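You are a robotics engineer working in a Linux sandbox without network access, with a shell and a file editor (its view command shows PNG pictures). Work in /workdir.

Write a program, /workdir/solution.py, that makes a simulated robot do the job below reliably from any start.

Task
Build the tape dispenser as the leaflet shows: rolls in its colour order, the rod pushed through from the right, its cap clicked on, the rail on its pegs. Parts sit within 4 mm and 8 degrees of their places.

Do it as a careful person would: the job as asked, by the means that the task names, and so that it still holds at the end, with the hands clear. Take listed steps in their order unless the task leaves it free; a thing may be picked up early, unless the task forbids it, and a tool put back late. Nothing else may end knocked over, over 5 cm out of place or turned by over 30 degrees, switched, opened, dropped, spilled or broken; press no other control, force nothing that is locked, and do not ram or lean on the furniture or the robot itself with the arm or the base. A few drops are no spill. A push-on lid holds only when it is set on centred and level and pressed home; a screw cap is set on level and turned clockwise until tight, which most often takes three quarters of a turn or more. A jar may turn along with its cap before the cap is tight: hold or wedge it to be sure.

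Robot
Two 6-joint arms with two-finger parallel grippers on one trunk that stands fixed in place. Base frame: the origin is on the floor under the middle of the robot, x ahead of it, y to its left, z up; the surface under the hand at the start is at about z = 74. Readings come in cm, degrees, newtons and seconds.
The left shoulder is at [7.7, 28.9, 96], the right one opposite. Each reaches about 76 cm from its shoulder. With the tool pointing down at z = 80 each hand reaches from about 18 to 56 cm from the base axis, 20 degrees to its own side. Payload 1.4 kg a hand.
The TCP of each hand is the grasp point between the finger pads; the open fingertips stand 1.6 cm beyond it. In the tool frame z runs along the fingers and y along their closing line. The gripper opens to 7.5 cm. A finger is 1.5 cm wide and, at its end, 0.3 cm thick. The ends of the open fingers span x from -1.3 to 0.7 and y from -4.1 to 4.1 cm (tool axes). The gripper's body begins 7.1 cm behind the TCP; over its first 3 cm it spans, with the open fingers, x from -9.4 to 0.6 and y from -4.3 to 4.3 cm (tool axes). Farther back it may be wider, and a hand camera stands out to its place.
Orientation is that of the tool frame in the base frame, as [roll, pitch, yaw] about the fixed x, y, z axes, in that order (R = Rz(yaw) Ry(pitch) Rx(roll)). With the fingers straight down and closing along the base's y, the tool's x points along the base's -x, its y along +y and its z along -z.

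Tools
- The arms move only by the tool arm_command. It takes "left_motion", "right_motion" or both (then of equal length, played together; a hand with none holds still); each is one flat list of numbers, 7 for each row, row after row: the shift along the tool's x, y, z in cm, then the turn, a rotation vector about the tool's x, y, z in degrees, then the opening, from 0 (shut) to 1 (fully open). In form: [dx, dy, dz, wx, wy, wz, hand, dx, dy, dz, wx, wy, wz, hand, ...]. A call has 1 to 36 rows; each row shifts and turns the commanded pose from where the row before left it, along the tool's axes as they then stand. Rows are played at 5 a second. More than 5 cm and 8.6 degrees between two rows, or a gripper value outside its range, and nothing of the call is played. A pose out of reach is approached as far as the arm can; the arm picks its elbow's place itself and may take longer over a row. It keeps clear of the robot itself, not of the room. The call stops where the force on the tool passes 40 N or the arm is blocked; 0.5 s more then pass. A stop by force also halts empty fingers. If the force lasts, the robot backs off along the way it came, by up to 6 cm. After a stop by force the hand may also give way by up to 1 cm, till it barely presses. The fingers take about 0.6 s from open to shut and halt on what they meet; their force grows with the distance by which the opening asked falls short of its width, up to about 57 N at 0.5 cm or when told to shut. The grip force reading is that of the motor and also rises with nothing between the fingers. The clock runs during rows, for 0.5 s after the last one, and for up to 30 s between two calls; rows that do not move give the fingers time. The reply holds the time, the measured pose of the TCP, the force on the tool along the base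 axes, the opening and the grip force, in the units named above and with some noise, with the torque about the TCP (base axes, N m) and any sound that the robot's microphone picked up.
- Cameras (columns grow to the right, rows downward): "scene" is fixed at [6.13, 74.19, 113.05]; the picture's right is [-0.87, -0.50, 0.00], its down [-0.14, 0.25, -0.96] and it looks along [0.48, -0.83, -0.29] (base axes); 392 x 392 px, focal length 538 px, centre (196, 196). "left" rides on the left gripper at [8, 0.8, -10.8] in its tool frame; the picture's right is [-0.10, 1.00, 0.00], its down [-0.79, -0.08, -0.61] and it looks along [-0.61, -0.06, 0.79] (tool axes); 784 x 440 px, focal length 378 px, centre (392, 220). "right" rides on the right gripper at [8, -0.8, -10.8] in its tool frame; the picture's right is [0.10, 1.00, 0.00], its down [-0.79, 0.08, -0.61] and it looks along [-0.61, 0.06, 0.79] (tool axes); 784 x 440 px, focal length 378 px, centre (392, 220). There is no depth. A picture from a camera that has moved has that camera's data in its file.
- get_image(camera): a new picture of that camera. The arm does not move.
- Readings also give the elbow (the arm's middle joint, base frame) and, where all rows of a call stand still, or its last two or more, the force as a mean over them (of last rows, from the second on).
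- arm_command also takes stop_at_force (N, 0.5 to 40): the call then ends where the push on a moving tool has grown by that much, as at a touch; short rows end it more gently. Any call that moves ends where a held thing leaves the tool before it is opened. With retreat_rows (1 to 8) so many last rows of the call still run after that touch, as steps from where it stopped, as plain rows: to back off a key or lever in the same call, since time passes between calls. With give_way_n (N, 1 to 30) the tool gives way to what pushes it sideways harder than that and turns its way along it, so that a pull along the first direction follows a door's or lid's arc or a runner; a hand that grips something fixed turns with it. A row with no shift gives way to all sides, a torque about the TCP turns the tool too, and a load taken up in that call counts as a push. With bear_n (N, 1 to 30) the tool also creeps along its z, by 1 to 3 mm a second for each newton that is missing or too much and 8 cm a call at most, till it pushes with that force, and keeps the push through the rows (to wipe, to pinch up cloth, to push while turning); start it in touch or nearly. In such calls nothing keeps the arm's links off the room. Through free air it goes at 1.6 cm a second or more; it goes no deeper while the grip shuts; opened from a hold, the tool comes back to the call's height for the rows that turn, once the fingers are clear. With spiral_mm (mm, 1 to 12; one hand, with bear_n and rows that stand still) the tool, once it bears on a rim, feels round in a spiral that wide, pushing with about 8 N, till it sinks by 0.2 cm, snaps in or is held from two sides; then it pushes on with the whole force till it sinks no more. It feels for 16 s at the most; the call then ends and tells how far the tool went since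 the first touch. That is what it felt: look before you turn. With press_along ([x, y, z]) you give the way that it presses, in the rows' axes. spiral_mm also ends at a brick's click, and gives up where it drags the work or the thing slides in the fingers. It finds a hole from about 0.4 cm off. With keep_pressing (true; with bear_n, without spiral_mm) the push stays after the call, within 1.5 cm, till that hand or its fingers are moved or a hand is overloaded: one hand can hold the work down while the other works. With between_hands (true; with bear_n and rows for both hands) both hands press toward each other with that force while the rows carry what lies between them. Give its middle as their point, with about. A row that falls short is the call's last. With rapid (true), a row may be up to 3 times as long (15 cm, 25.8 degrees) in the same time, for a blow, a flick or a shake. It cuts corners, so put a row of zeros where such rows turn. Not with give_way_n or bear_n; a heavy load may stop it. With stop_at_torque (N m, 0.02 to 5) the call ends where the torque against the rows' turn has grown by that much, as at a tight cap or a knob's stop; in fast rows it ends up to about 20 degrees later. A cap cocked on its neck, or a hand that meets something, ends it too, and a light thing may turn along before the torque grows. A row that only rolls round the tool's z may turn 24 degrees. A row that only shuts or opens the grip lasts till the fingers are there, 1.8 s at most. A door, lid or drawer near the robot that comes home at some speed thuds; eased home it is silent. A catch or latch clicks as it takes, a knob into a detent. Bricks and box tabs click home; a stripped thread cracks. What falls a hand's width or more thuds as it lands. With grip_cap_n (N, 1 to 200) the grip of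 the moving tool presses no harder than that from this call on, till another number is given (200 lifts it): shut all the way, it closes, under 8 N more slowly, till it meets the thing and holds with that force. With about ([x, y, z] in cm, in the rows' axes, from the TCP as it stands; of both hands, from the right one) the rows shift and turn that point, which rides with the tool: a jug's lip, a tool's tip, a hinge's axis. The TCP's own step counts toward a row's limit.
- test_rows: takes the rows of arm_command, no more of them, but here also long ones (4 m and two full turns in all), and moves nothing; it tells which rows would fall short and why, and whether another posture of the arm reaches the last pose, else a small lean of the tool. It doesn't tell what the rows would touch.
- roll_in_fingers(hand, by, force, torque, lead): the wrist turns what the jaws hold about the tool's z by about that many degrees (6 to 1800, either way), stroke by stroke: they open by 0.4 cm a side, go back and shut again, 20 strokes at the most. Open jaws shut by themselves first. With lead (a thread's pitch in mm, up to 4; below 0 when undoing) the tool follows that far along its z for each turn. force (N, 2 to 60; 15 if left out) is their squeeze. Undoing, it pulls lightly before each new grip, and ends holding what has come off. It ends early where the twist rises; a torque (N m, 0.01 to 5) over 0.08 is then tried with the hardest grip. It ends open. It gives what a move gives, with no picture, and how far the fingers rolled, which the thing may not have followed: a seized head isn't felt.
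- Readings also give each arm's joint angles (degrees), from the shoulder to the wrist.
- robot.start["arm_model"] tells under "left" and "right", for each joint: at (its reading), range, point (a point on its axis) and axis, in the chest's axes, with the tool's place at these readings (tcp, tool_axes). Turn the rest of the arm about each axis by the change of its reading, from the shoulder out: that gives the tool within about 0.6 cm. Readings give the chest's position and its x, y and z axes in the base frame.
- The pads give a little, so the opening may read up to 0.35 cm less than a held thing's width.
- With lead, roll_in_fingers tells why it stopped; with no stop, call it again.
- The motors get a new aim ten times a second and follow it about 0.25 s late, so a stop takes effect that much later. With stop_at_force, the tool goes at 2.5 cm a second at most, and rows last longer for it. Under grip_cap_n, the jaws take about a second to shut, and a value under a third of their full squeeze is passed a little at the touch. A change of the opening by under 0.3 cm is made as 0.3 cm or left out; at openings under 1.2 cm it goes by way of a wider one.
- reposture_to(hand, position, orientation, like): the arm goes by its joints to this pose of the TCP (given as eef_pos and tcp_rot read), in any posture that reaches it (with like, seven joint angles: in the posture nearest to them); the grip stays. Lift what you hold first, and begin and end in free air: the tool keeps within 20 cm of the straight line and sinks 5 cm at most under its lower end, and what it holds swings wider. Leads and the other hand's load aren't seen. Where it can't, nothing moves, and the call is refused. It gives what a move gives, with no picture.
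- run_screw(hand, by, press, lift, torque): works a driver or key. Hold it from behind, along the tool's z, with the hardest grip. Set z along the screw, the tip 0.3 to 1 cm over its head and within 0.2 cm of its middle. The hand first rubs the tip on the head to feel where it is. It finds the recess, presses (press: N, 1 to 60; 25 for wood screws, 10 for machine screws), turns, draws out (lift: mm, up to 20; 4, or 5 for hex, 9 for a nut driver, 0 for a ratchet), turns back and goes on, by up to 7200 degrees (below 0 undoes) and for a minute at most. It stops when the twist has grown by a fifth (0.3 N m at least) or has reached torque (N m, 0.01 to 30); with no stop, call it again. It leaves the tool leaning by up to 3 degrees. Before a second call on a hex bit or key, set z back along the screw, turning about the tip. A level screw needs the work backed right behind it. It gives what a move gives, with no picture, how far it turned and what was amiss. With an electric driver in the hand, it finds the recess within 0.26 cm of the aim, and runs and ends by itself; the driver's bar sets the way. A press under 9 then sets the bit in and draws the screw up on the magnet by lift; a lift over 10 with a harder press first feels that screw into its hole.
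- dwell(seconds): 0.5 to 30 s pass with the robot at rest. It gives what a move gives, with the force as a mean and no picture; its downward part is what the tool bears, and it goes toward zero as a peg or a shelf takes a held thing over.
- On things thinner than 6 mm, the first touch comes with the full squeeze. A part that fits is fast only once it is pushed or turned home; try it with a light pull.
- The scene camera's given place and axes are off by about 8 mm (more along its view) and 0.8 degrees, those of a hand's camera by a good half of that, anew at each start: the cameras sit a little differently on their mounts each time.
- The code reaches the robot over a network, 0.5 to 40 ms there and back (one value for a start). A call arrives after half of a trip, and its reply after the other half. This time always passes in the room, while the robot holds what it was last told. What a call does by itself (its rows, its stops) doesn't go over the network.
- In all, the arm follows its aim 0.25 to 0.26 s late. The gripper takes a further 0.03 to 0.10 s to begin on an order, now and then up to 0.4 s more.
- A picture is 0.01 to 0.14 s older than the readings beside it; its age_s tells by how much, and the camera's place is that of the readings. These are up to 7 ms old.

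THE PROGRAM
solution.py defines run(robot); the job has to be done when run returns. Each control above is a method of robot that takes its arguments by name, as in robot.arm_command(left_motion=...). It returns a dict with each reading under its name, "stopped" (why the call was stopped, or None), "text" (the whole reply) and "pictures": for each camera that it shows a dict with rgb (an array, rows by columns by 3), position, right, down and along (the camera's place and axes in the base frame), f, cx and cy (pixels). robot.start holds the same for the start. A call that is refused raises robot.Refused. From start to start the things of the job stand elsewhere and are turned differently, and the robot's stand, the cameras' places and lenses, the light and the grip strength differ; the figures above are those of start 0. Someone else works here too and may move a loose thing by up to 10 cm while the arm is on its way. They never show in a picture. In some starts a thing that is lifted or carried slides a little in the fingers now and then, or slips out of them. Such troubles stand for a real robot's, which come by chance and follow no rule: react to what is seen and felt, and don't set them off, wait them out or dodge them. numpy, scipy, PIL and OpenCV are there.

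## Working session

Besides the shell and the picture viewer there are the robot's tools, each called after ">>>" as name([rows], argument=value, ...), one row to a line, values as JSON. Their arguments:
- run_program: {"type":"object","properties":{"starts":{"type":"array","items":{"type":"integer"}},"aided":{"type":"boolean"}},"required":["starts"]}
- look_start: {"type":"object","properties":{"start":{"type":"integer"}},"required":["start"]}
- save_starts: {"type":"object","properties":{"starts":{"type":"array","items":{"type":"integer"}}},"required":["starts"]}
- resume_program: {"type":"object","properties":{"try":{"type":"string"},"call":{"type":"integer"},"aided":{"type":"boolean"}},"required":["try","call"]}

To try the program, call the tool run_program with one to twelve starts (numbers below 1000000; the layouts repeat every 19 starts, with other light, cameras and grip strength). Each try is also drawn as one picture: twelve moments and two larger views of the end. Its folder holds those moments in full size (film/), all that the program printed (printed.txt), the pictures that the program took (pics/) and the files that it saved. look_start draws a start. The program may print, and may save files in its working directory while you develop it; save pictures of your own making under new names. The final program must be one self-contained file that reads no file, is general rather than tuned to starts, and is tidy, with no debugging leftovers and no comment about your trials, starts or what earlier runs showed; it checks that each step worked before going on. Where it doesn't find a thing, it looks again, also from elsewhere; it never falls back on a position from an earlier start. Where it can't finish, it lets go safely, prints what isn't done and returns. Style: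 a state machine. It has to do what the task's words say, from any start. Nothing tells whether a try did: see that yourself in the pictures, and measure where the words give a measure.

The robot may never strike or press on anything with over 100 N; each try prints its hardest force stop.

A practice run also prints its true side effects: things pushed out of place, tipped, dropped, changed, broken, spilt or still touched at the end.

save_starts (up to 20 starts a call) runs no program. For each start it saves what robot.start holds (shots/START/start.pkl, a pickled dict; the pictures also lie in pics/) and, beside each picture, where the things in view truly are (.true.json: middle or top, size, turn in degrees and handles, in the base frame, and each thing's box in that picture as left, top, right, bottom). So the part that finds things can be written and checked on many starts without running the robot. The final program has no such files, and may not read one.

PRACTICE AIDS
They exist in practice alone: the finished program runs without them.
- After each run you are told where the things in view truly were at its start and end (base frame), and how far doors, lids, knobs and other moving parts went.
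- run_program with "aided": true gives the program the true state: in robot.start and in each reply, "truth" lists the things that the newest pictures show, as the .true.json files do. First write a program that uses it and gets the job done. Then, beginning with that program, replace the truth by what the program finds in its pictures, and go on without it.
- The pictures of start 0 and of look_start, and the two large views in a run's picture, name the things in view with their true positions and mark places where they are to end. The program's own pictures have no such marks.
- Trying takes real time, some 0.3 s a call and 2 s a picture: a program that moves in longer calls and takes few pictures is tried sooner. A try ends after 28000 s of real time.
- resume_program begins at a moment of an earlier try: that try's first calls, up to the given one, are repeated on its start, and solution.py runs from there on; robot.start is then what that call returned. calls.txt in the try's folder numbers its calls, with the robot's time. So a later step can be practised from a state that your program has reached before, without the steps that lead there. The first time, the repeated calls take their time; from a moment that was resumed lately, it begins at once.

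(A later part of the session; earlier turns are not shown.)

```bash
cd /workdir && cat src/j_job.py
```

```text
# ---------------------------------------------------------------- the job

# Stations of the left hand, mirrored for the right: distance from the robot, place along the board, yaw and pitch.
BEARINGS = ((26, 26, 0, -5), (27, 34, 0, -5), (27, 18, 10, 0), (32, 38, 0, 0), (30, 42, -20, 0))
SURVEY = ((25, 8, -15, 0), (33, 18, -90, 0), (37, 33, -15, -10), (32, 42, -90, -5), (26, 28, 0, -5))
SEARCH = ((22, 14, -40, -20), (36, 8, 0, -10), (36, 24, -30, -10), (24, 36, 20, -15))
ROD_SHOWN = shift(0, -21, 2) @ ROD_SEAT
SITE_YAW = -5   # spares the right wrist while it holds the rod far out


class Job(Hands):
    """One method for each state."""

    def __init__(self, robot):
        super().__init__(robot)
        self.robot, self.order, self.lookouts = robot, None, []
        self.start = robot.start  #dev
        self.based = self.homed = self.clicked = False
        self.drag, self.inspected, self.faults = 0.0, 0, []
        self.head_grasp = Grasp(0, self.right, pinch((0, -10, -0.4), 90, 40, -12), 2.4, 4.0)
        self.cap_grasp = Grasp(0, self.left, pinch((0, 0.3, -0.4), -90, 45), 2.4, 4.0)

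    def begin(self):
        """Reads from the first pictures how the cameras sit on the hands."""
        for arm in self.arms:
            arm.find_mount(View(self.robot.start["pictures"][arm.hand]), 0.8)
        return "get_bearings"

    def get_bearings(self):
        """Ties both hand cameras to the board, from one station after another till their pictures are clear."""
        self.lookouts = []
        for arm in self.arms:
            for attempt, (x, y, yaw, pitch) in enumerate(BEARINGS):
                pose = shift(x, y * arm.side, 99) @ tool_axes(yaw * arm.side, pitch)
                arm.swing(arm.kin.inverse(pose), opening=OPEN if arm.mount is None else 0)
                if arm.mount is None:
                    arm.find_mount(arm.picture(), 0.8 - 0.04 * attempt)
                view = None if arm.mount is None else self.look(arm)
                if view and view.fixed:
                    self.lookouts.append(view)
                    break
            else:
                raise Trouble("the %s camera does not show its fingers and the board" % arm.hand)
        return "survey"

    def roaming(self):
        """The arms that hold nothing that is built in, or too long to be swung about."""
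        return [arm for arm in self.arms if not arm.load or arm.load.seat is None and arm.load is not self.rod]

    def survey(self):
        """Looks over the whole board with the free hands and finds every part."""
        views, self.lookouts = self.lookouts, []
        for arm in self.roaming():
            self.park(arm)
        for stations, least, margin in ((SURVEY, 0.6, 0), (SEARCH, 0.5, 10)):
            for arm in self.roaming():
                for x, y, yaw, pitch in stations:
                    point = shift(self.spot(x, 0)[0, 3], y * arm.side, 24 if arm.load else 20)
                    with contextlib.suppress(Trouble):
                        posture = self.nearest(arm, point @ tool_axes(yaw * arm.side, pitch))
                        self.travel(arm, posture, None if arm.load else 0)
                        views += [view for view in [self.look(arm)] if view.fixed]
                self.park(arm)
            self.check_parts(views)
            self.search(views, least, margin)
            if not self.lost():
                break
        else:
            raise Trouble("the %s is not to be seen" % self.lost()[0].name)
        self.racks = self.racks or [(Solid(part.rack), flat(*part.pose[:2, 3], yaw_of(part.pose)))
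                                    for part in self.parts if part.rack is not None]

    def read_leaflet(self):
        """Reads the colour order from the leaflet behind the board."""
        stations = (self.right, -14, 30), (self.right, -20, 26), (self.left, -6, 30), (self.left, 10, 34)
        for arm, y, distance in stations:
            self.watch(arm, (24, y, 6), 0, 35, distance, shift())
            self.order = leaflet_order(self.look(arm))
            self.park(arm)
            if self.order:
                return
        raise Trouble("the leaflet cannot be read")

    def check_parts(self, views):
        """Forgets every loose part that is not where it was, nor in the place into which it may have slipped."""
        for part in self.parts:
            loose = part.seat is None or part is self.cap and not self.clicked
            if loose and all(arm.load is not part for arm in self.arms):
                try:
                    if part.seat is None and part.place is not None and self.base.pose is not None:
                        self.check_seat(part, views)
                    elif part.pose is not None:
                        self.relocate(part, views)
                except Trouble:
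                    part.pose = part.seat = part.place = None
                    self.set_base(self.base.pose)

    def site_cost(self, pose):
        """How ill a place suits the work on the base."""
        x, y, _ = apply(inverse(self.left.cal.robot), pose[:3, 3])
        block = BASE.at(pose)[:1]
        room = clearance(block, self.bodies([self.base, self.rail]), 2.5)
        blocked = clearance(block, RAIL.at(self.rail.pose)) < 2.5
        awkward = ((x - 32) / 4) ** 2 + ((y - 2.5) / 2.5) ** 2 + ((yaw_of(pose) - SITE_YAW) / 3) ** 2
        return awkward + (2.5 - room) ** 3 + 1.5 * blocked

    def place_base(self):
        """Brings the base square before the robot with its pegs in front; tells whether it is there."""
        sites = [self.spot(x, y, SITE_YAW) for x in range(28, 40) for y in range(0, 9)]
        costs = [self.site_cost(site) for site in sites]
        site = sites[np.argmin(costs)]
        good = self.site_cost(self.base.pose) < min(costs) + 1.2
        block = BASE.at(self.base.pose if good else site)[:1]
        note("site", site[:3, 3], min(costs), self.site_cost(self.base.pose))  #dev
        if clearance(block, RAIL.at(self.rail.pose)) < (1.8 if good else 2.5):
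            spots = self.free_spots(self.rail, range(22, 46, 2), range(-30, 40, 4), (0, 180), 3.5)
            goals = [(np.dot(apart(pose, self.rail.pose), (0.03, 0.003)) + 0.1 * max(pose[0, 3] - site[0, 3], 0), pose)
                     for pose in spots if clearance(block, RAIL.at(pose), 4) >= 3.5]
            self.convey(self.rail, self.handles(self.rail), sorted(goals, key=first)[:30], 30)
        elif not good:
            self.convey(self.base, self.handles(self.base), [(0, site)], 200)
        else:
            self.based = True

    def set_divider(self):
        """Stands the nearest divider in the rightmost free slot."""
        slot = min(y for y in SLOTS if not any(d.seat is not None and abs(d.seat[1, 3] - y) < 1 for d in self.dividers))
        part = min((d for d in self.dividers if d.seat is None), key=lambda d: d.pose[1, 3])
        seat = shift(AXIS_X, slot, AXIS_Z)
        over = shift(z=3.1) @ seat
        grasps = [Grasp(abs(pitch - 20) / 30, self.left, pinch((0, 0, 0.5), -90, pitch), 5.6, 7.0)
                  for pitch in (5, 20)]
        grasps += [Grasp(9, self.left, pinch((0, 0.2, 1), -90, 52), 5.6, 7.2)]   # for one that lies flat
        grasp = self.choose(part, grasps, [self.base.pose @ seat])
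        arm = grasp.arm
        self.take(part, grasp, 30, 2.5)
        part.place = seat
        self.travel(arm, arm.joints(self.base.pose @ shift(z=0.5) @ over @ grasp.tool))
        for aside in (shift(y=y) for y in (0, 0, 0.15, -0.15, 0.28, -0.28)):
            self.poise(arm, lambda: self.base.pose @ aside @ over, box((-2.8, 2.8), (0,), (-3.7, 0)), (0.1, 0.08, 0.3))
            if self.guide(arm, [shift(z=-0.15) @ aside @ seat], 2.5)[2] < 0.7:
                break
            self.guide(arm, [aside @ over], 3)
        else:
            raise Trouble("the divider does not go into its slot")
        self.let_go(arm, 5)
        self.check_seat(part, [self.look(arm)])

    def set_roll(self):
        """Opens the gap between two loose dividers with a corner of the next roll, and lowers it into its cradle."""
        part, y = next((roll, y) for colour, y in zip(self.order[::-1], CRADLES[::-1]) for roll in self.rolls
                       if roll.name.startswith(colour) and roll.seat is None)

        def cornered(aside, height, tilt):
            return shift(AXIS_X, y + aside, TOP + height) @ spin(X, tilt) @ shift(0, 1.25, 2.2)

        over, low = cornered(-0.45, 0.7, 20), cornered(-1.25, -3.3, 0)
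        grasps = [Grasp(abs(pitch - 8) / 30, self.right, pinch((0, 0, 1.35), 0, pitch), 2.5, 4.2)
                  for pitch in (-5, 8, 20, 35)]
        grasp = self.choose(part, grasps, [self.base.pose @ over, self.base.pose @ low])
        arm = grasp.arm
        self.take(part, grasp, 15, 2.5)
        part.place = shift(AXIS_X, y, ROLL_Z)
        self.travel(arm, arm.joints(self.base.pose @ shift(z=0.7) @ over @ grasp.tool))
        for push in (2.1, 2.4, 2.7):
            self.poise(arm, lambda: self.base.pose @ over, [(0, -1.25, -2.2)], (0.25, 0.15, 0.25))
            opening = [cornered(-0.45, -0.55, 20), cornered(0.2 - push, -0.55, 20),
                       cornered(-push, -0.55, 0), cornered(-push, -1.3, 0)]
            if self.guide(arm, opening, 2.5)[2] < 0.6 and self.guide(arm, [cornered(-1.25, -2, 0), low], 2.5)[2] < 0.6:
                break
            arm.line(shift(z=TOP + 3.5 - (arm.pose @ arm.hold)[2, 3]) @ arm.pose)
        else:
            raise Trouble("the %s does not go between its dividers" % part.name)
        self.let_go(arm, 3)
        self.check_seat(part, [self.look(arm)])

    def row(self):
        """The built-in dividers from right to left."""
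        return sorted(self.dividers, key=lambda part: part.place[1, 3])

    def take_rod(self):
        """The left hand holds the rod while the right changes from a grasp that reaches it to one that threads it."""
        if self.left.load is not self.rod:
            grasps = [Grasp((20 - pitch + roll) / 40, self.right, pinch((0, -9.8, -0.5), 90, pitch, roll), 2.4, 4.0)
                      for pitch in (0, 10, 20) for roll in (0, 10)]
            grasp = self.choose(self.rod, grasps, [self.base.pose @ ROD_SHOWN])
            self.take(self.rod, grasp, 200, 3)
            self.travel(self.right, self.right.joints(self.base.pose @ ROD_SHOWN @ grasp.tool))
            self.sight_load(self.right, [self.look(self.right)])
            self.rod.spread = CARRIED
            self.seize(self.rod, Grasp(0, self.left, pinch((0, 7.5, -0.9), -90, 25), 1.0, 3.5), 200)
        if self.right.load:
            self.let_go(self.right, 3)
        self.seize(self.rod, self.head_grasp, 200)
        self.let_go(self.left, 3)

    def aim_rod(self):
        """Lines the rod up with the holes and feels its tip into the first."""
        arm, divider, before = self.right, self.row()[0], shift(y=-20.6) @ ROD_SEAT
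        self.travel(arm, arm.joints(self.base.pose @ shift(0, -1, 0.5) @ before @ arm.grasp.tool))
        for height in (0, 0.18, -0.18):
            arm.hold = inverse(arm.grasp.tool)   # each try measures it afresh
            self.observe(self.left, (AXIS_X, -10, AXIS_Z), -10, 20, 22)
            self.poise(arm, lambda: self.base.pose @ shift(divider.seat[0, 3] - AXIS_X, 0, height) @ before,
                       [(0, 10.7, 0), (0, -9.7, 0)], [(0.12, 0.4, 0.12), (0.3, 0.4, 0.3)], 1.5 * Y, self.left)
            tru(self, "poised")  #dev
            if self.drive_rod(-18.5, divider, 4, height=height).short < 0.45:
                break
            self.guide(arm, [before], 3)
            self.let_go(self.left, 2.8)
        else:
            raise Trouble("the rod misses the first hole")
        self.rod.seat, self.rod.place, self.rod.spread = inverse(self.base.pose) @ self.rod.pose, ROD_SEAT, THREADED

    def steady(self, part):
        """Pinches a built-in divider by its top, which stands it upright."""
        arm = self.left
        grasp = Grasp(0, arm, pinch((0, 0, 2.5), 0, 10), 0.5, 3.0)
        if arm.load is not part:
            if arm.load:
                self.let_go(arm, 2.8)
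            self.travel(arm, arm.joints(self.base.pose @ shift(z=2.8) @ part.place @ grasp.tool), grasp.opening)
            self.track_base([self.look(arm)])
            upright = self.base.pose @ part.place
            lean = (apply(part.pose, 4.5 * Z) - apply(upright, 4.5 * Z))[:2]
            self.close_on(part, grasp, upright @ grasp.tool, shift(*lean, 2.8), 200)
            tru(self, "steady")  #dev

    def bear(self, arm, seat, sign=1):
        """A push, or pull, along the rod by the hand that holds its head or its cap."""
        middle = apply(arm.hold, (0, -9.7 if arm.load is self.rod else 0, 0))
        return Push(arm, self.base.pose @ seat @ inverse(arm.hold), middle, -sign * arm.side * self.base.pose[:3, 1])

    def sight_hands(self):
        """Looks where the base and the held parts have got to."""
        self.track_base([self.look(arm, free=not arm.load) for arm in self.arms])
        for arm in self.arms:
            if arm.load:
                self.check_grip(arm)
        tru(self, "relaxed")  #dev
        note("rod at", difference(self.base.pose @ ROD_SEAT, self.rod.pose) * [1, 1, 1, 57, 57, 57])  #dev

    def drive_rod(self, depth, divider, most, known=0.0, height=-0.05):
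        """Moves the rod to so far beyond its seat while the left hand bears down on a divider, and so on the base."""
        self.steady(divider)
        sign = np.sign(depth - self.rod_depth())
        down = self.base.pose[:3, :3] @ unit(np.array([0, -0.3 * sign, -1]))
        weight = Weight(self.left, self.left.pose, self.left.hold[:3, 3], down)
        press = Press(self.bear(self.right, shift(z=height) @ ROD_SEAT, sign), weight, 4)
        press.close(sign * depth, 1.5, most, known)
        self.sight_hands()
        return press

    def rod_depth(self):
        return (inverse(self.base.pose @ ROD_SEAT) @ self.rod.pose)[1, 3]

    def holes_passed(self):
        return int((SLOTS < ROD_SEAT[1, 3] + self.rod_depth() + 9.8).sum())

    def push_rod(self):
        """Pushes the rod through one more hole. It sits tight, and would lever a loose divider out of its slot."""
        self.hold_end(self.rod)
        passed, row = self.holes_passed(), self.row()
        depth, most = SLOTS[-1 - passed] + 1.7 - 10.7 - ROD_SEAT[1, 3], self.drag + 6 if passed else 26
        for divider in (row[max(passed - 1, 0)], row[passed]):
            press = self.drive_rod(depth, divider, most, self.drag)
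            if self.holes_passed() > passed:
                self.drag = self.drag if passed else press.force
                return
            if passed:
                self.drive_rod(depth - 2.8, divider, most)
        raise Trouble("the rod does not go through a hole")

    def home_rod(self):
        """Pushes the rod a little too far, since drawing it back rights the divider that it has dragged over."""
        self.hold_end(self.rod)
        for divider, extra in zip(self.row()[4:], (2, 5)):
            self.drive_rod(0.55, divider, self.drag + extra, self.drag)
            if self.rod_depth() > -0.15:
                break
        else:
            raise Trouble("the rod does not go home")
        for _ in range(2):
            if self.rod_depth() > 0.12:
                self.right.line(shift(*-(0.1 + self.rod_depth()) * self.base.pose[:3, 1]) @ self.right.pose, free=False)
                self.sight_hands()
        self.let_go(self.right, 3)
        self.let_go(self.left, 3)
        self.homed = True

    def headroom(self, arm, seat):
        """How far short of its seat the load must stop for the fingers to stay off the outer dividers."""
        outer = [body for y in SLOTS[[0, -1]] for body in DIVIDER.at(shift(AXIS_X, y, AXIS_Z))]
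        return next(short for short in np.arange(0, 8, 0.1) if short > 7.8 or clearance(
            finger_solids(shift(y=arm.side * short) @ seat @ inverse(arm.hold), arm.width), outer, 0.1) >= 0.1)

    def hold_end(self, part):
        """Takes the built-in rod by its head, or its cap, with the hand leaning away from the dividers."""
        grasp = self.head_grasp if part is self.rod else self.cap_grasp
        arm = grasp.arm
        if arm.load is part and self.headroom(arm, part.place) < 0.45:
            return
        if arm.load:
            self.let_go(arm, 3)
        self.seize(part, grasp, 200 if part is self.rod else 50)

    def rod_end(self):
        """The pose of the cap when it is home on the rod, as the rod lies in the last hole."""
        x, _, z = self.row()[-1].seat[:3, 3]
        return shift(x, CAP_SEAT[1, 3] + self.rod_depth(), z)

    def set_cap(self):
        """Slides the cap onto the rod's tip."""
        grasps = [Grasp(abs(36 - pitch) / 20, self.left, pinch((0, 0.35, pitch / 100 - 0.5), -90, pitch), 2.4, 4.0)
                  for pitch in (32, 36)]
        grasp = self.choose(self.cap, grasps, [self.base.pose @ CAP_SEAT])
        arm, before = grasp.arm, shift(y=2.4)
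        self.hold_end(self.rod)
        self.take(self.cap, grasp, 50, 3)
        self.travel(arm, arm.joints(self.base.pose @ shift(0, 2.5, 0.5) @ before @ self.rod_end() @ grasp.tool))
        for aside in (shift(x, 0, z) for x, z in ((0, 0.18), (0, 0.38), (0, -0.1), (0.25, 0.2), (-0.25, 0.2))):
            self.poise(arm, lambda: self.base.pose @ before @ aside @ self.rod_end(), [(0, -1.1, 0)],
                       (0.08, 0.3, 0.08), -1.5 * Y)
            tru(self, "poised")  #dev
            depth = -max(self.headroom(arm, CAP_SEAT) - 0.5 - self.rod_depth(), 0.2)
            if self.press_cap(aside @ self.rod_end(), depth, 10).short < 0.7:
                break
            self.guide(arm, [before @ self.rod_end()], 3)
        else:
            raise Trouble("the cap does not slide onto the rod")
        self.cap.seat, self.cap.place, self.cap.spread = inverse(self.base.pose) @ self.cap.pose, CAP_SEAT, CAPPED

    def press_cap(self, seat, depth, most):
        press = Press(self.bear(self.left, seat), self.bear(self.right, shift(y=self.rod_depth()) @ ROD_SEAT))
        press.close(depth, 1.4, most)
        self.clicked = press.snapped
        self.sight_hands()
        return press

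    def click_cap(self):
        """Presses cap and head toward each other till the cap is heard to click."""
        self.hold_end(self.rod)
        self.hold_end(self.cap)
        self.press_cap(self.rod_end(), 1.5, 32)
        if not self.clicked:
            raise Trouble("the cap does not click")

    def rail_grasp(self, arm, pitch, gap):
        """A grasp by the rail's top, with the pads over its middle."""
        tool = pinch((0, -(0.125 + 0.075 * pitch) * arm.side, 0.55), -90 * arm.side, pitch)
        return Grasp(pitch / 30 + 3 - gap, arm, tool, 1.4, gap)

    def turn_rail(self):
        """One hand takes the fallen rail by an end and holds it upright in the air, where the other takes it over."""
        grasps = [Grasp(0, arm, spin(Y, -90) @ pinch((0.2, 7 * arm.side, -0.35), yaw * arm.side, pitch), 2.9, 4.6)
                  for arm in self.arms for yaw, pitch in ((90, -20), (90, 0), (-90, 20))]
        grasp = self.choose(self.rail, grasps, [])
        arm = grasp.arm
        self.take(self.rail, grasp, 200, 3)
        shown = shift(z=15) @ self.spot(38, -3 * arm.side, -40 * arm.side)
        for roll in (90, 65, 40, 15):   # in one swing the free end would dip to the mat
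            posture = arm.joints(shown @ spin(Y, roll) @ grasp.tool)
            if posture is not None or roll == 15:
                self.travel(arm, posture)
        self.check_grip(arm)
        self.rail.spread = CARRIED
        self.seize(self.rail, self.rail_grasp(self.other(arm), 15, 3.4), 40)
        self.let_go(arm, 3, way=-arm.pose[:3, 2])
        self.park(arm)

    def set_rail(self):
        """Lowers the rail onto its pegs, watched from the side by the other hand."""
        grasps = [self.rail_grasp(arm, pitch, gap) for arm in self.arms for pitch in (5, 15) for gap in (3.0, 2.1)]
        grasp = self.choose(self.rail, grasps, [self.base.pose @ RAIL_SEAT])
        arm, watcher, over = grasp.arm, self.other(grasp.arm), shift(z=1.9) @ RAIL_SEAT
        self.take(self.rail, grasp, 40, 2.5)
        self.rail.place = RAIL_SEAT
        self.travel(arm, arm.joints(self.base.pose @ shift(-1.5, 0, 1) @ over @ grasp.tool))
        self.observe(watcher, (PEG_X, PEG_Y * watcher.side, 4), -55 * watcher.side, 35, 25)
        holes = box((0,), (-PEG_Y, PEG_Y), (-1.3,))
        for aside in (shift(x, y) for x, y in ((0, 0), (0, 0), (0, 0.12), (0, -0.12), (0.12, 0), (-0.12, 0))):
            self.poise(arm, lambda: self.base.pose @ aside @ over, holes, (0.08, 0.08, 0.25), watcher=watcher)
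            tru(self, "poised")  #dev
            if self.guide(arm, [shift(z=0.1) @ aside @ RAIL_SEAT], 2)[2] < 0.4:
                break
            self.guide(arm, [aside @ over], 3)
        else:
            raise Trouble("the rail misses its pegs")
        tru(self, "down")  #dev
        push = Push(arm, self.base.pose @ RAIL_SEAT @ inverse(arm.hold), arm.hold[:3, 3], -Z)
        for most in (4, 10, 18):
            Press(push).close(0.5, 2, most)
            if push.depth > -0.35:
                break
        else:
            self.guide(arm, [over], 3)
            raise Trouble("the rail does not go down on its pegs")
        self.let_go(arm, 4, 2.0)
        self.check_seat(self.rail, [self.look(arm), self.look(watcher)])

    def misplaced(self, arm):
        """Measures from above all that is built in, and tells which parts are not seen to sit in their places."""
        views, parts = [self.observe(arm, (-1.3, 0, AXIS_Z), 0, 5, 26)], set()
        self.track_base(views)
        tru(self, "inspect")  #dev
        for part in self.parts:
            if part.seat is not None:
                fit = self.fit_seat(part, views)
                far, angle = apart(self.base.pose @ part.place, fit.pose)
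                note("final", part.name, difference(self.base.pose @ part.place, fit.pose) * [1, 1, 1, 57, 57, 57], fit.support, fit.count)  #dev
                if fit.support > 0.5 and part in self.rolls:
                    self.book(part, fit.pose)
                least, tilt = (0.75, 2.5) if part is self.rail else (0.5, 8)   # a rail on one peg hardly tilts
                if fit.support < least or far > 0.4 or angle > tilt:
                    parts.add(part)
        return parts

    def askew(self, divider):
        """Whether a divider leans, or has let a roll stray toward it."""
        gap = min(abs(roll.seat[1, 3] - divider.place[1, 3]) for roll in self.rolls)
        return apart(divider.seat, divider.place)[1] > 2.5 or gap < PITCH / 2 - 0.3

    def inspect(self):
        """Stands leaning dividers upright, which centres the rolls too; what one camera doubts, the other looks at."""
        for arm in self.arms:
            if arm.load:
                self.let_go(arm, 4)
        self.park(self.right)
        untouched, doubtful = self.row(), self.misplaced(self.left)
        while any(map(self.askew, untouched)):
            divider = next(filter(self.askew, untouched))
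            untouched.remove(divider)
            self.steady(divider)
            self.let_go(self.left, 2.8)
            doubtful = self.misplaced(self.left)
        self.park(self.left)
        if doubtful:
            doubtful &= self.misplaced(self.right)
            self.park(self.right)
        if self.rail in doubtful:
            self.rail.pose = self.rail.seat = self.rail.place = None
            raise Trouble("the rail does not sit on both pegs")
        self.faults = ["the %s is not seen to sit in its place" % part.name for part in self.parts if part in doubtful]
        self.inspected = self.built_in()

    def lift_clear(self, arm):
        if self.height(arm, arm.q) < 10:
            arm.line(shift(z=10.5 - self.height(arm, arm.q)) @ arm.pose)

    def recover(self):
        """Frees the hands of what is lost or built in, but for a rod that needs support, and lifts them clear."""
        for arm in self.arms:
            if arm.load and not self.holds(arm):
                if arm.load.seat is None and self.other(arm).load is not arm.load:
                    arm.load.pose = None
                arm.load = None
                arm.grip(arm.grasp.opening)
        for arm in self.arms:
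            if arm.load and arm.load.seat is not None and (arm.load is not self.rod or self.homed):
                self.let_go(arm, 4)
        if self.left.load and self.left.load is self.right.load:
            self.let_go(self.left, 4)
        for arm in self.roaming():
            self.lift_clear(arm)
        return "survey"

    def give_up(self):
        """Sets down what the hands still carry, and lifts them clear."""
        for arm in self.arms:
            try:
                if arm.load and arm.load.seat is None:
                    self.put_down(arm)
            except (Trouble, self.robot.Refused) as trouble:
                print("put_down: %s" % trouble)
            try:
                if arm.load:
                    self.let_go(arm, 4)
                self.lift_clear(arm)
            except (Trouble, self.robot.Refused) as trouble:
                print("lift_clear: %s" % trouble)

    def built_in(self):
        return sum(part.seat is not None for part in self.parts)

    def next_state(self):
        if not self.order:
            return "read_leaflet"
        if not self.based:
            return "place_base"
        for state, parts in (("set_divider", self.dividers), ("set_roll", self.rolls)):
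            if any(part.seat is None for part in parts):
                return state
        if self.rod.seat is None:
            ready = self.right.load is self.rod and self.right.grasp is self.head_grasp and not self.left.load
            return "aim_rod" if ready else "take_rod"
        if not self.homed:
            return "push_rod" if self.holes_passed() < 5 else "home_rod"
        if self.cap.seat is None:
            return "set_cap"
        if not self.clicked:
            return "click_cap"
        if self.inspected != self.built_in():
            return "inspect"
        if self.rail.seat is None:
            lie = next((arm.hold for arm in self.arms if arm.load is self.rail), self.rail.pose)
            return "set_rail" if abs(lie[2, 2]) > 0.7 else "turn_rail"
        return None

    def undone(self):
        steps = ["the %s is not built in" % part.name for part in self.parts[1:] if part.seat is None]
        steps += ["the rod is not home"] * (not self.homed) + ["the cap is not clicked on"] * (not self.clicked)
        return list(dict.fromkeys(steps + self.faults))

    def run(self, state="begin"):
        """Goes from state to state till all is done, or till one stage has taken too many tries."""
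        tries = collections.Counter()
        while state:
            checkpoint(self, state)  #dev
            stage = self.built_in()
            tries[stage] += 1
            if tries[stage] > 32 or tries[stage, "troubles"] > 6:
                self.give_up()
                break
            try:
                state = getattr(self, state)() or self.next_state()
            except (Trouble, self.robot.Refused) as trouble:
                note("TROUBLE", state, trouble)  #dev
                print("%s: %s" % (state, trouble))
                tries[stage, "troubles"] += 1
                state = "recover" if state != "get_bearings" else state
        print("Not done: %s." % "; ".join(self.undone()) if self.undone() else "The dispenser is built.")


def run(robot):
    Job(robot).run()
```

>>> resume_program(try="110_start412", call=127)

```text
start 412: the program ran to its end; ended at 1324 s after 430 calls; force stops 0; side effects: none; picture: runs/126_start412/film.png
truly, at the start (base frame, cm): dispenser base middle [34.2, 10.3, 76.8], turned 125.0 degrees; divider middle [38.5, 48.8, 78.5], turned -90.0 degrees; divider middle [38.6, 44.8, 78.5], turned -90.0 degrees; divider middle [38.6, 40.8, 78.5], turned -90.0 degrees; divider middle [38.6, 36.8, 78.5], turned -90.0 degrees; divider middle [38.6, 32.8, 78.5], turned -90.0 degrees; divider middle [38.6, 28.8, 78.5], turned -90.0 degrees; washi tape middle [25.1, -16.9, 77.2], turned 179.0 degrees; washi tape middle [25.1, -28.1, 77.2], turned 179.0 degrees; washi tape middle [25.1, -5.7, 77.2], turned 179.0 degrees; washi tape middle [25.1, -22.5, 77.2], turned 179.0 degrees; washi tape middle [25.1, -11.3, 77.2], turned 179.0 degrees; dispenser rod middle [43.1, -16.4, 76.2], turned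 -92.0 degrees; front rail middle [22.1, 11.8, 76.3], turned -90.0 degrees; end cap middle [25.6, 32.8, 76.2], turned -90.0 degrees; blue project board middle [30.6, 10.3, 75.1], turned -90.0 degrees
truly, at the end (base frame, cm): dispenser base middle [35.5, 2.0, 76.8], turned -95.0 degrees; divider middle [38.5, 48.8, 78.5], turned -90.0 degrees; divider middle [31.6, 21.4, 77.6], turned 29.0 degrees; divider middle [36.8, 3.6, 80.0], turned 86.0 degrees; divider middle [36.5, 0.2, 80.0], turned 86.0 degrees; divider middle [36.3, -3.2, 80.0], turned -94.0 degrees; divider middle [36.0, -6.6, 80.0], turned -95.0 degrees; washi tape middle [25.1, -16.9, 77.2], turned 174.0 degrees; washi tape middle [25.1, -28.1, 77.2], turned 174.0 degrees; washi tape middle [25.1, -5.7, 77.2], turned 174.0 degrees; washi tape middle [25.1, -22.5, 77.2], turned 174.0 degrees; washi tape middle [25.1, -11.3, 77.2], turned 174.0 degrees; dispenser rod middle [43.1, -16.4, 76.2], turned -93.0 degrees; front rail middle [22.1, 11.8, 76.3], turned -90.0 degrees; end cap middle [25.6, 32.8, 76.2], turned -90.0 degrees; blue project board middle [30.6, 10.3, 75.1], turned -90.0 degrees
set_divider: no hand can take the divider as it lies
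set_divider: no hand can take the divider as it lies
set_divider: no hand can take the divider as it lies
set_divider: no hand can take the divider as it lies
set_divider: no hand can take the divider as it lies
set_divider: no hand can take the divider as it lies
set_divider: the divider is not where it was
Not done: the pink roll is not built in; the yellow roll is not built in; the green roll is not built in; the blue roll is not built in; the purple roll is not built in; the rod is not built in; the cap is not built in; the divider is not built in; the rail is not built in; the rod is not home; the cap is not clicked on.
```

```bash
cd /workdir && grep -nE "TROUBLE|EDGE|convey|chose|down|at grasp|gripped|found|relocate" runs/126_start412/log.txt | cut -c1-190 | head -90
```

```text
1:convey divider left 1.17 0.83 0.50 [-1.93  1.02  2.8 ] 90.00 8.50
3:relocate divider [-0.07 -0.01 -0.01  0.03  0.   -0.61] 0.86 96
4:at grasp [ 0.03  0.01 -0.02  0.08  0.09  0.14]
5:gripped 0.46 29.30 [ 0.02  0.04 -0.11  0.29 -0.02  0.16]
7:down [-0.06 -0.3   0.53 -1.65 -0.6  -0.37]
9:relocate divider [-1.    0.05 -0.   -0.03  1.59 -0.56] 0.96 171
10:EDGE [-2.93  1.07  2.8 ] [-1.    0.03 -0.  ] 89.43
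23:relocate base [-0.    0.05  0.    0.    0.   -0.29] 0.98 1701
25:relocate pink roll [ 0.    0.02 -0.    0.    0.    0.05] 0.94 215
26:relocate yellow roll [ 0.   -0.   -0.    0.    0.   -0.01] 0.98 211
27:relocate green roll [0.01 0.   0.02 0.   0.   0.11] 0.99 482
28:relocate blue roll [ 0.   -0.01  0.    0.    0.   -0.25] 0.96 179
29:relocate purple roll [0.   0.01 0.01 0.   0.   0.32] 0.98 387
30:relocate rod [-0.02 -0.    0.01  0.01 -0.    0.02] 0.97 669
32:relocate cap [-0.   -0.01  0.01  0.    0.   -0.25] 0.99 422
33:relocate divider [-0.01 -0.01  0.01 -0.03  0.   -0.08] 0.91 566
34:relocate rail [-0.   -0.01  0.    0.    0.    0.02] 0.99 702
36:found divider [-2.85  1.06  2.81] -90.30 0.80 0.75
38:convey divider left 6.50 1.50 0.50 [-0.05 12.1   2.81] -60.33 5.01
40:relocate divider [-0.01  0.04  0.01 -0.02 -0.03 -0.07] 0.89 171
41:at grasp [-0.05 -0.08  0.08  0.23  0.1  -0.03]
42:gripped 0.46 18.50 [-0.   -0.11  0.03  0.14 -0.1  -0.21]
44:down [-0.05 -0.04  0.08  0.02  0.02  0.23]
46:relocate divider [-0.09  0.02  0.01  0.04 -0.05  0.12] 0.87 171
47:convey divider left 6.69 1.50 0.50 [-0.03 12.11  2.81] -60.21 5.02
49:relocate divider [-0.01  0.01  0.01  0.04  0.   -0.01] 0.86 171
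50:at grasp [ 0.03 -0.02  0.1  -0.01  0.26  0.05]
51:gripped 0.46 18.40 [-0.16  0.02 -0.1   0.22  0.07  0.27]
53:down [ 0.07  0.05  0.11 -0.04  0.    0.53]
55:relocate divider [ 0.12  0.    0.01 -0.   -0.    0.37] 0.85 171
56:convey divider left 6.69 1.50 0.50 [-0.03 12.11  2.81] -59.84 5.01
58:relocate divider [ 0.04 -0.07  0.01  0.04  0.02  0.09] 0.86 171
59:at grasp [-0.12  0.09 -0.06  0.2   0.09  0.12]
60:gripped 0.46 18.60 [-0.17  0.09 -0.14  0.12  0.04  0.12]
62:down [ 0.09 -0.04 -0.03 -0.08 -0.11  0.  ]
64:relocate divider [ 0.13 -0.14  0.01 -0.02 -0.03 -0.28] 0.86 171
65:TROUBLE set_divider no hand can take the divider as it lies
78:relocate base [-0.    0.    0.    0.    0.    0.03] 0.99 1690
80:relocate pink roll [-0.   -0.    0.01  0.    0.   -0.03] 0.91 208
81:relocate yellow roll [-0.01  0.01 -0.    0.    0.    0.14] 0.95 211
82:relocate green roll [ 0.   -0.    0.    0.    0.    0.05] 0.97 460
83:relocate blue roll [ 0.   -0.    0.01  0.    0.   -0.19] 0.92 183
84:relocate purple roll [ 0.   -0.    0.    0.    0.   -0.25] 0.99 380
85:relocate rod [-0.    0.01  0.    0.01 -0.    0.  ] 0.97 678
87:relocate cap [ 0.   -0.    0.    0.    0.   -0.19] 0.98 446
88:relocate divider [ 0.    0.   -0.    0.04 -0.    0.05] 0.92 566
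89:relocate divider [ 0.02 -0.02  0.02 -0.12  0.03  0.12] 0.86 937
90:relocate rail [0. 0. 0. 0. 0. 0.] 0.99 708
93:convey divider left 6.67 1.50 0.50 [-0.03 12.11  2.81] -60.00 5.03
95:relocate divider [ 0.   -0.02  0.01  0.08 -0.01 -0.17] 0.87 171
96:at grasp [ 0.06 -0.01  0.19 -0.04  0.13 -0.15]
97:gripped 0.46 18.40 [ 0.    0.01  0.07 -0.12  0.07 -0.18]
99:down [ 0.18 -0.07  0.1  -0.04 -0.15 -0.08]
101:relocate divider [ 0.17 -0.06  0.01  0.06 -0.03 -0.19] 0.88 171
102:convey divider left 6.68 1.50 0.50 [-0.03 12.11  2.81] -60.19 5.03
104:relocate divider [ 0.   -0.    0.01  0.04 -0.   -0.  ] 0.89 171
105:at grasp [ 0.03  0.07 -0.08 -0.09  0.01  0.11]
106:gripped 0.46 19.10 [-0.06  0.1  -0.25  0.24  0.    0.02]
108:down [-0.05  0.11  0.   -0.06 -0.    0.25]
110:relocate divider [ 0.08 -0.02  0.01  0.02 -0.03  0.17] 0.88 171
111:convey divider left 6.68 1.50 0.50 [-0.03 12.12  2.81] -60.02 5.02
113:relocate divider [ 0.    0.    0.01  0.01  0.01 -0.03] 0.87 171
114:at grasp [ 0.06 -0.12  0.08  0.1  -0.14  0.24]
115:gripped 0.46 18.50 [-0.09 -0.05 -0.16  0.25  0.17  0.16]
117:down [-0.05  0.01 -0.05 -0.13 -0.1   0.09]
119:relocate divider [ 0.   -0.08  0.01 -0.02  0.   -0.1 ] 0.87 171
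120:TROUBLE set_divider no hand can take the divider as it lies
133:relocate base [ 0.    0.    0.    0.    0.   -0.01] 0.99 1698
135:relocate pink roll [ 0.01 -0.01  0.    0.    0.    0.06] 0.95 238
136:relocate yellow roll [0.   0.   0.01 0.   0.   0.2 ] 0.98 213
137:relocate green roll [-0.   0.   0.   0.   0.   0.1] 0.98 466
138:relocate blue roll [0.01 0.   0.   0.   0.   0.05] 0.95 182
139:relocate purple roll [-0.    0.    0.01  0.    0.    0.1 ] 0.98 380
140:relocate rod [ 0.   -0.01  0.   -0.01  0.   -0.02] 0.97 658
142:relocate cap [-0.    0.    0.    0.    0.    0.31] 0.99 443
143:relocate divider [ 0.01  0.    0.    0.03  0.   -0.08] 0.90 566
144:relocate divider [ 0.01 -0.02  0.   -0.27 -0.    0.14] 0.87 941
145:relocate rail [-0.    0.01  0.    0.    0.    0.  ] 0.99 706
148:convey divider left 6.66 1.50 0.50 [-0.03 12.12  2.83] -59.98 5.03
150:relocate divider [-0.   -0.    0.01  0.11 -0.06 -0.14] 0.88 171
151:at grasp [ 0.08  0.    0.04 -0.05 -0.14  0.34]
152:gripped 0.46 18.10 [-0.04  0.1  -0.23  0.17  0.24  0.45]
154:down [ 0.01  0.25  0.   -0.1  -0.33  0.41]
156:relocate divider [ 0.11  0.24  0.01  0.04 -0.11  0.37] 0.87 171
157:convey divider left 6.67 1.50 0.50 [-0.03 12.12  2.83] -59.61 5.04
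159:relocate divider [-0.    0.    0.01  0.03  0.01 -0.01] 0.89 171
160:at grasp [ 0.1  -0.07 -0.01 -0.09 -0.03 -0.02]
161:gripped 0.46 18.90 [ 0.09 -0.07 -0.06  0.15 -0.07  0.28]
163:down [-0.03 -0.02 -0.04 -0.07  0.19 -0.37]
165:relocate divider [-0.09  0.05  0.01  0.03  0.01 -0.56] 0.87 171
```

View /workdir/runs/126_start412/film.png

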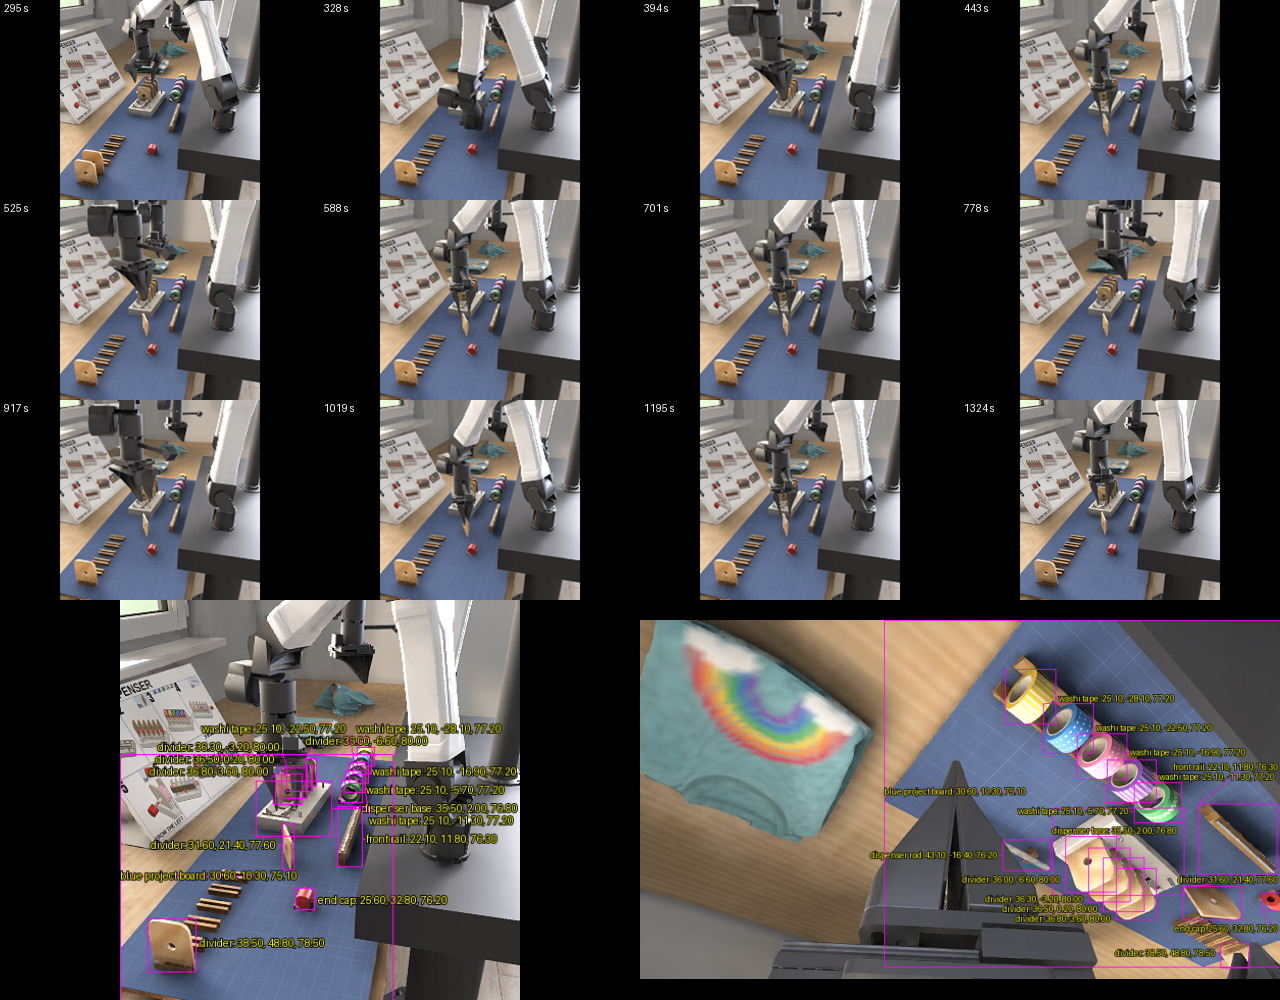

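```bash
cd /workdir && cat t118.py; echo ------; cat t126.py; echo -----; sed -n 85,144p src/e_parts.py; cat xdev.py; ls runs/126_start412 | head -20
```

```text
import pickle,glob,base64,collections,sys
import core
from core import *
exec(open('xdev.py').read())
def job(run,state,last=True):
    C=pickle.load(open(glob.glob('/workdir/runs/%s*'%run)[0]+'/ck.pkl','rb'))
    c=[c for c in C if c['state']==state][-1 if last else 0]
    globals()['CKPT']=base64.b64encode(pickle.dumps(c))
    class R: Refused=KeyError
    R.start=dict(c['start']);R.start['time']=c['time']
    P=Proxy(R);J,_=restore(P)
    for a,d in zip(J.arms,c['arms']): a.__dict__.update(d['f'])
    return J
if __name__=='__main__':
    J=job('114_start508','set_rail');print(J.left.kin.limits.T)
    for arm in J.arms[:1]:
        o=J.other(arm);rows=[]
        for yaw,pitch in itertools.product((90,-90),(-20,0,20)):
            tool=spin(Y,-90)@pinch((0.2,6*arm.side,-0.35),yaw,pitch)
            tk=pinch((0,-1.25*o.side,0.55),-90*o.side,15)
            gap=clearance(hand_solids(tool,4.6),hand_solids(tk,3.0),5)
            best=[]
            for x,y,z,turn_,tilt in itertools.product((34,38,42,46),(-6,0,6,12),(15,),(0,-20,-40),(0,15)):
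                shown=shift(z=z)@J.spot(x,y*arm.side,turn_*arm.side)@spin(Y,tilt)
                q=arm.joints(shown@tool);qs=[o.joints(shift(z=h)@shown@tk) for h in(0,3.5)]
                if q is None or any(v is None for v in qs): continue
                best.append((round(arm.strain(q)+sum(map(o.strain,qs)),2),x,y,turn_,tilt,round(J.room(arm,q,3,(J.rail,inverse(tool)),True,4),1),q.round().tolist()))
            print(arm.hand,yaw,pitch,'gap %.1f'%gap,len(best));[print('   ',b) for b in sorted(best)[:4]]
------
from t118 import *
np.set_printoptions(precision=2,suppress=True,linewidth=200)
T=pickle.load(open('runs/125_start412/trace.pkl','rb'));J=job('125_start412','recover',False);J=job('125_start412','set_divider');a=J.left
for t in T:
    if 425<t['time']<448 or 310<t['time']<331:
        P=a.cal.pose(t['q'],a.slack);A=a.cal.pose(t['aims'][-1],a.slack)
        print(t['time'],t['load'],t['q'].round(),(t['aims'][-1]-t['q']).round(1),t['f'],P[:3,3],P[:3,2],P[:3,0],'room %.2f'%J.room(a,t['q'],3.0,(J.dividers[0],np.eye(4)) if 0 else None,True))
for d in J.dividers: print(d.pose[:3,3],d.pose[2,:3])
-----
CAP = Shape("red", [np.vstack([drum(1.2, -1.1, 0.95), ring(1.05, 1.1)])],
            outlined=[0], borders=bores(0.5, 1.1, [-1, -1]), spacing=0.1)
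RAIL = Shape("wood", [box((-0.7, 0.7), (-8.92, 8.92), (-1.3, 1.3)), box((-0.15, 0.15), (-8.8, 8.8), (1.3, 1.7))],
             outlined=[0])
ROD = Shape(("red", "steel"), [np.vstack([ring(1.05, -10.7), drum(1.2, -10.55, -8.52)]),
                               np.vstack([drum(0.5, -8.52, 10.1), ring(0.25, 10.7)])],
            outlined=[0, 1], spacing=0.2)
ROSY = roll_shape("rosy")   # in warm light purple looks pink, so these two rolls are sought alike and then compared
ROLLS = {"pink": ROSY, **{colour: roll_shape(colour) for colour in ("yellow", "green", "blue")}, "purple": ROSY}

# The ways in which each part can rest: its pose over the mat, the turns to try, and the error of such a guess.
HALF_TURN, FULL_TURN = np.arange(0, 180, 5), np.arange(0, 360, 5)
BASE_RESTS = [(shift(), HALF_TURN, (0.7, 0.7, 0, 0, 0, 4))]
DIVIDER_RESTS = [(shift(z=3.7), (0,), (0.8, 0.4, 0.03, 0.5, 0, 2)),
                 (shift(z=3.7), HALF_TURN[::3], (0.5, 0.4, 0.05, 5, 0, 6)),
                 (shift(z=0.25) @ spin(X, 90), FULL_TURN[::3], (0.4, 0.01, 0.4, 0.2, 8, 0.2)),
                 (shift(z=1.0) @ spin(X, 90), FULL_TURN[::3], (0.4, 0.4, 0.4, 6, 8, 6)),
                 (shift(z=4.0) @ spin(X, 90), FULL_TURN[::3], (0.4, 0.4, 0.4, 8, 8, 8)),
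                 (shift(z=5.7), HALF_TURN[::3], (0.5, 0.5, 0.5, 12, 3, 6)),
                 (shift(z=2.8) @ spin(Y, 90), FULL_TURN[::3], (0.05, 0.4, 0.5, 6, 0.5, 5))]
ROLL_RESTS = [(shift(z=2.4), (0,), (0.8, 0.4, 0.08, 0, 0, 3)),
              (shift(z=2.25), HALF_TURN[::3], (0.5, 0.4, 0.1, 0, 0, 9)),
              (shift(z=1.25) @ spin(X, 90), (0,), (0.4, 0.05, 0.4, 1, 0, 1)),
              (shift(z=2.2) @ spin(X, 90), (0,), (0.4, 0.5, 0.4, 15, 0, 15)),
              (shift(z=10.1) @ spin(X, 90), (0,), (0.4, 0.3, 0.4, 8, 0, 8))]
CAP_RESTS = [(shift(z=1.3), FULL_TURN[:18:3], (0.55, 0.4, 0.1, 0, 0, 12)),
             (shift(z=1.1) @ spin(X, 90), (0,), (0.4, 0.03, 0.4, 0, 0, 0))]
ROD_RESTS = [(shift(z=1.4), FULL_TURN, (0.5, 0.7, 0.02, 0.1, 0, 3)),
             (shift(z=0.87) @ spin(X, -2.1), FULL_TURN, (0.5, 0.7, 0.1, 1, 0, 3))]
RAIL_RESTS = [(shift(z=1.3), HALF_TURN, (0.5, 0.7, 0, 0, 0, 3)),
              (shift(z=0.7) @ spin(Y, 90), FULL_TURN, (0, 0.7, 0.5, 3, 0, 0)),
              (shift(z=DECK + 1.9), HALF_TURN, (0.4, 0.7, 0.5, 3, 2, 2)),
              (shift(z=1.3) @ spin(Y, 90), FULL_TURN, (0.4, 0.7, 0.5, 3, 3, 3))]


class Part:
    """A part and what is known of it: its pose on the board and, once built in, its seat on the base.

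    Its place is the seat that it is meant to have, from when a hand sets out to put it there.
    Twins are the turns that leave it the same; guises those that leave its outline the same.
    `lies` tells in which of its rests it can be put on the bare mat.
    """

    def __init__(self, name, shape, rests, twins=(), guises=(), rack=None, lies=(0,)):
        self.name, self.shape, self.rests, self.lies = name, shape, rests, [rests[i][0] for i in lies]
        self.rack = rack and box((-rack[0], rack[0]), (-rack[1], rack[1]), (0, rack[2]))
        self.twins, self.guises = [shift(), *twins], [shift(), *guises]
        self.pose, self.spread, self.seat, self.place, self.round = None, None, None, None, False

    def laid(self):
        """How it is put on the mat: as it lies now if that will do, or else in the first of its lies."""
        return next((lie for lie in self.lies if abs(lie[2, :3] @ self.pose[2, :3]) > 0.7), self.lies[0])

    def alike(self):
        """The poses that it may as well be said to have."""
        if self.round and abs(self.pose[2, 1]) > 0.7:
            return [self.pose @ spin(Y, angle) for angle in range(0, 360, 30)]
        return [(levelled(self.pose) if self.round else self.pose) @ twin for twin in self.twins]


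import pickle,traceback,glob,copy
class Proxy:
    def __init__(s,robot): s.r=robot;s.n=0;s.start=robot.start;s.Refused=robot.Refused;s.time=robot.start['time']
    def __getattr__(s,k):
        f=getattr(s.r,k)
        def g(**kw):
            s.n+=1;out=f(**kw);s.time=out.get('time',s.time);return out
        return g
CK=[]
def tru(J,tag):
    a=getattr(J,'right',J);R=a.robot
    if 'truth' not in a.reply: return
    t=R.get_image(camera='left')['truth']+R.get_image(camera='right')['truth']
    get=lambda n:sorted({tuple(x['centre']):x for x in t if x['name']==n}.values(),key=lambda x:x['centre'][1])
    if not get('dispenser base'): return
    b=get('dispenser base')[0];B=inverse(flat(*b['centre'][:2],wrap(b['yaw']+90,180),74.88))
    rel=lambda x,ref:'(%.1f %.1f %.1f/%s)'%(*(apply(B,x['centre'])-ref),x.get('tilt'))
    out=[rel(d,(AXIS_X,SLOTS[np.abs(SLOTS-apply(B,d['centre'])[1]).argmin()],AXIS_Z)) for d in get('divider')]
    for n,S in(('dispenser rod',ROD_SEAT),('end cap',CAP_SEAT),('front rail',RAIL_SEAT)):
        out+=[n.split()[-1]+rel(x,S[:3,3]) for x in get(n) if np.abs(apply(B,x['centre'])-S[:3,3])[[0,2]].max()<4]
    out+=['rolls']+['%.1f'%min(apply(B,d['centre'])[1]-CRADLES,key=abs) for d in get('washi tape')]
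    note('TRUE',tag,b['centre'][:2],b['yaw'],*out)
def checkpoint(J,state):
    P=J.left.robot
    arms=[dict(cal={k:getattr(a.cal,k) for k in('value','cov','anchor','rest')},lag=dict(a.lag.__dict__),f={k:getattr(a,k) for k in('q','slack','mount','aim','opening','hold','width','origin')},load=a.load and J.parts.index(a.load),grasp=a.grasp and a.grasp._replace(arm=None)._asdict()) for a in J.arms]
    job={k:v for k,v in J.__dict__.items() if isinstance(v,(int,float,bool,str,tuple,type(None),collections.Counter)) and k not in('arms','leaflet') and not isinstance(v,Grasp)}
    CK.append(copy.deepcopy(dict(sheet=J.leaflet[1] if J.leaflet[0] is STAND else None,n=P.n,time=P.time,state=state,arms=arms,job=job,parts=[(p.pose,p.spread,p.seat,p.place) for p in J.parts],racks=[(s.points,T) for s,T in J.racks],start={k:v for k,v in J.start.items() if k not in('pictures','truth')})))
    note('==',state,'call',P.n,'t',P.time)
def restore(P):
    now=P.start
    import base64
    c=pickle.loads(base64.b64decode(CKPT))
    assert abs(c['time']-now['time'])<3,(c['time'],now['time'])
    P.start=c['start'];P.n=c['n'];J=Job(P);c['job'].pop('leaflet',None);J.__dict__.update(c['job']);J.lookouts=[]
    if c.get('sheet') is not None: J.leaflet=STAND,c['sheet']
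    for a,d in zip(J.arms,c['arms']):
        a.cal.__dict__.update(d['cal']);a.lag.__dict__.update(d['lag']);a.__dict__.update(d['f']);a.read(now)
        a.load=None if d['load'] is None else J.parts[d['load']];a.grasp=d['grasp'] and Grasp(**d['grasp'])._replace(arm=a)
        for g in(J.head_grasp,J.cap_grasp):
            if a.grasp and np.allclose(a.grasp.tool,g.tool): a.grasp=g
    for p,d in zip(J.parts,c['parts']): p.pose,p.spread,p.seat,p.place=(*d,None)[:4]
    for p in J.dividers:
        if p.seat is not None: p.place=shift(AXIS_X,SLOTS[np.abs(SLOTS-p.seat[1,3]).argmin()],AXIS_Z)
    J.racks=[(Solid(p),T) for p,T in c['racks']]
    return J,c['state']
def run(robot):
    P=Proxy(robot)
    try:
        J,state=restore(P) if robot.start['time']>0.5 else (Job(P),'begin')
        if 'experiment' in globals(): experiment(J,state)
        else: J.run(state if hasattr(J,state) else J.next_state())
        checkpoint(J,'end')
    except Exception: print(traceback.format_exc()[-500:])
    open('log.txt','w').write('\n'.join(LOG))
    for n,o in(('keep',KEEP),('trace',TRACE),('ck',CK)): pickle.dump(o,open(n+'.pkl','wb'))
calls.txt
ck.pkl
film
film.png
keep.pkl
log.txt
pics
printed.txt
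solution.py
trace.pkl
```

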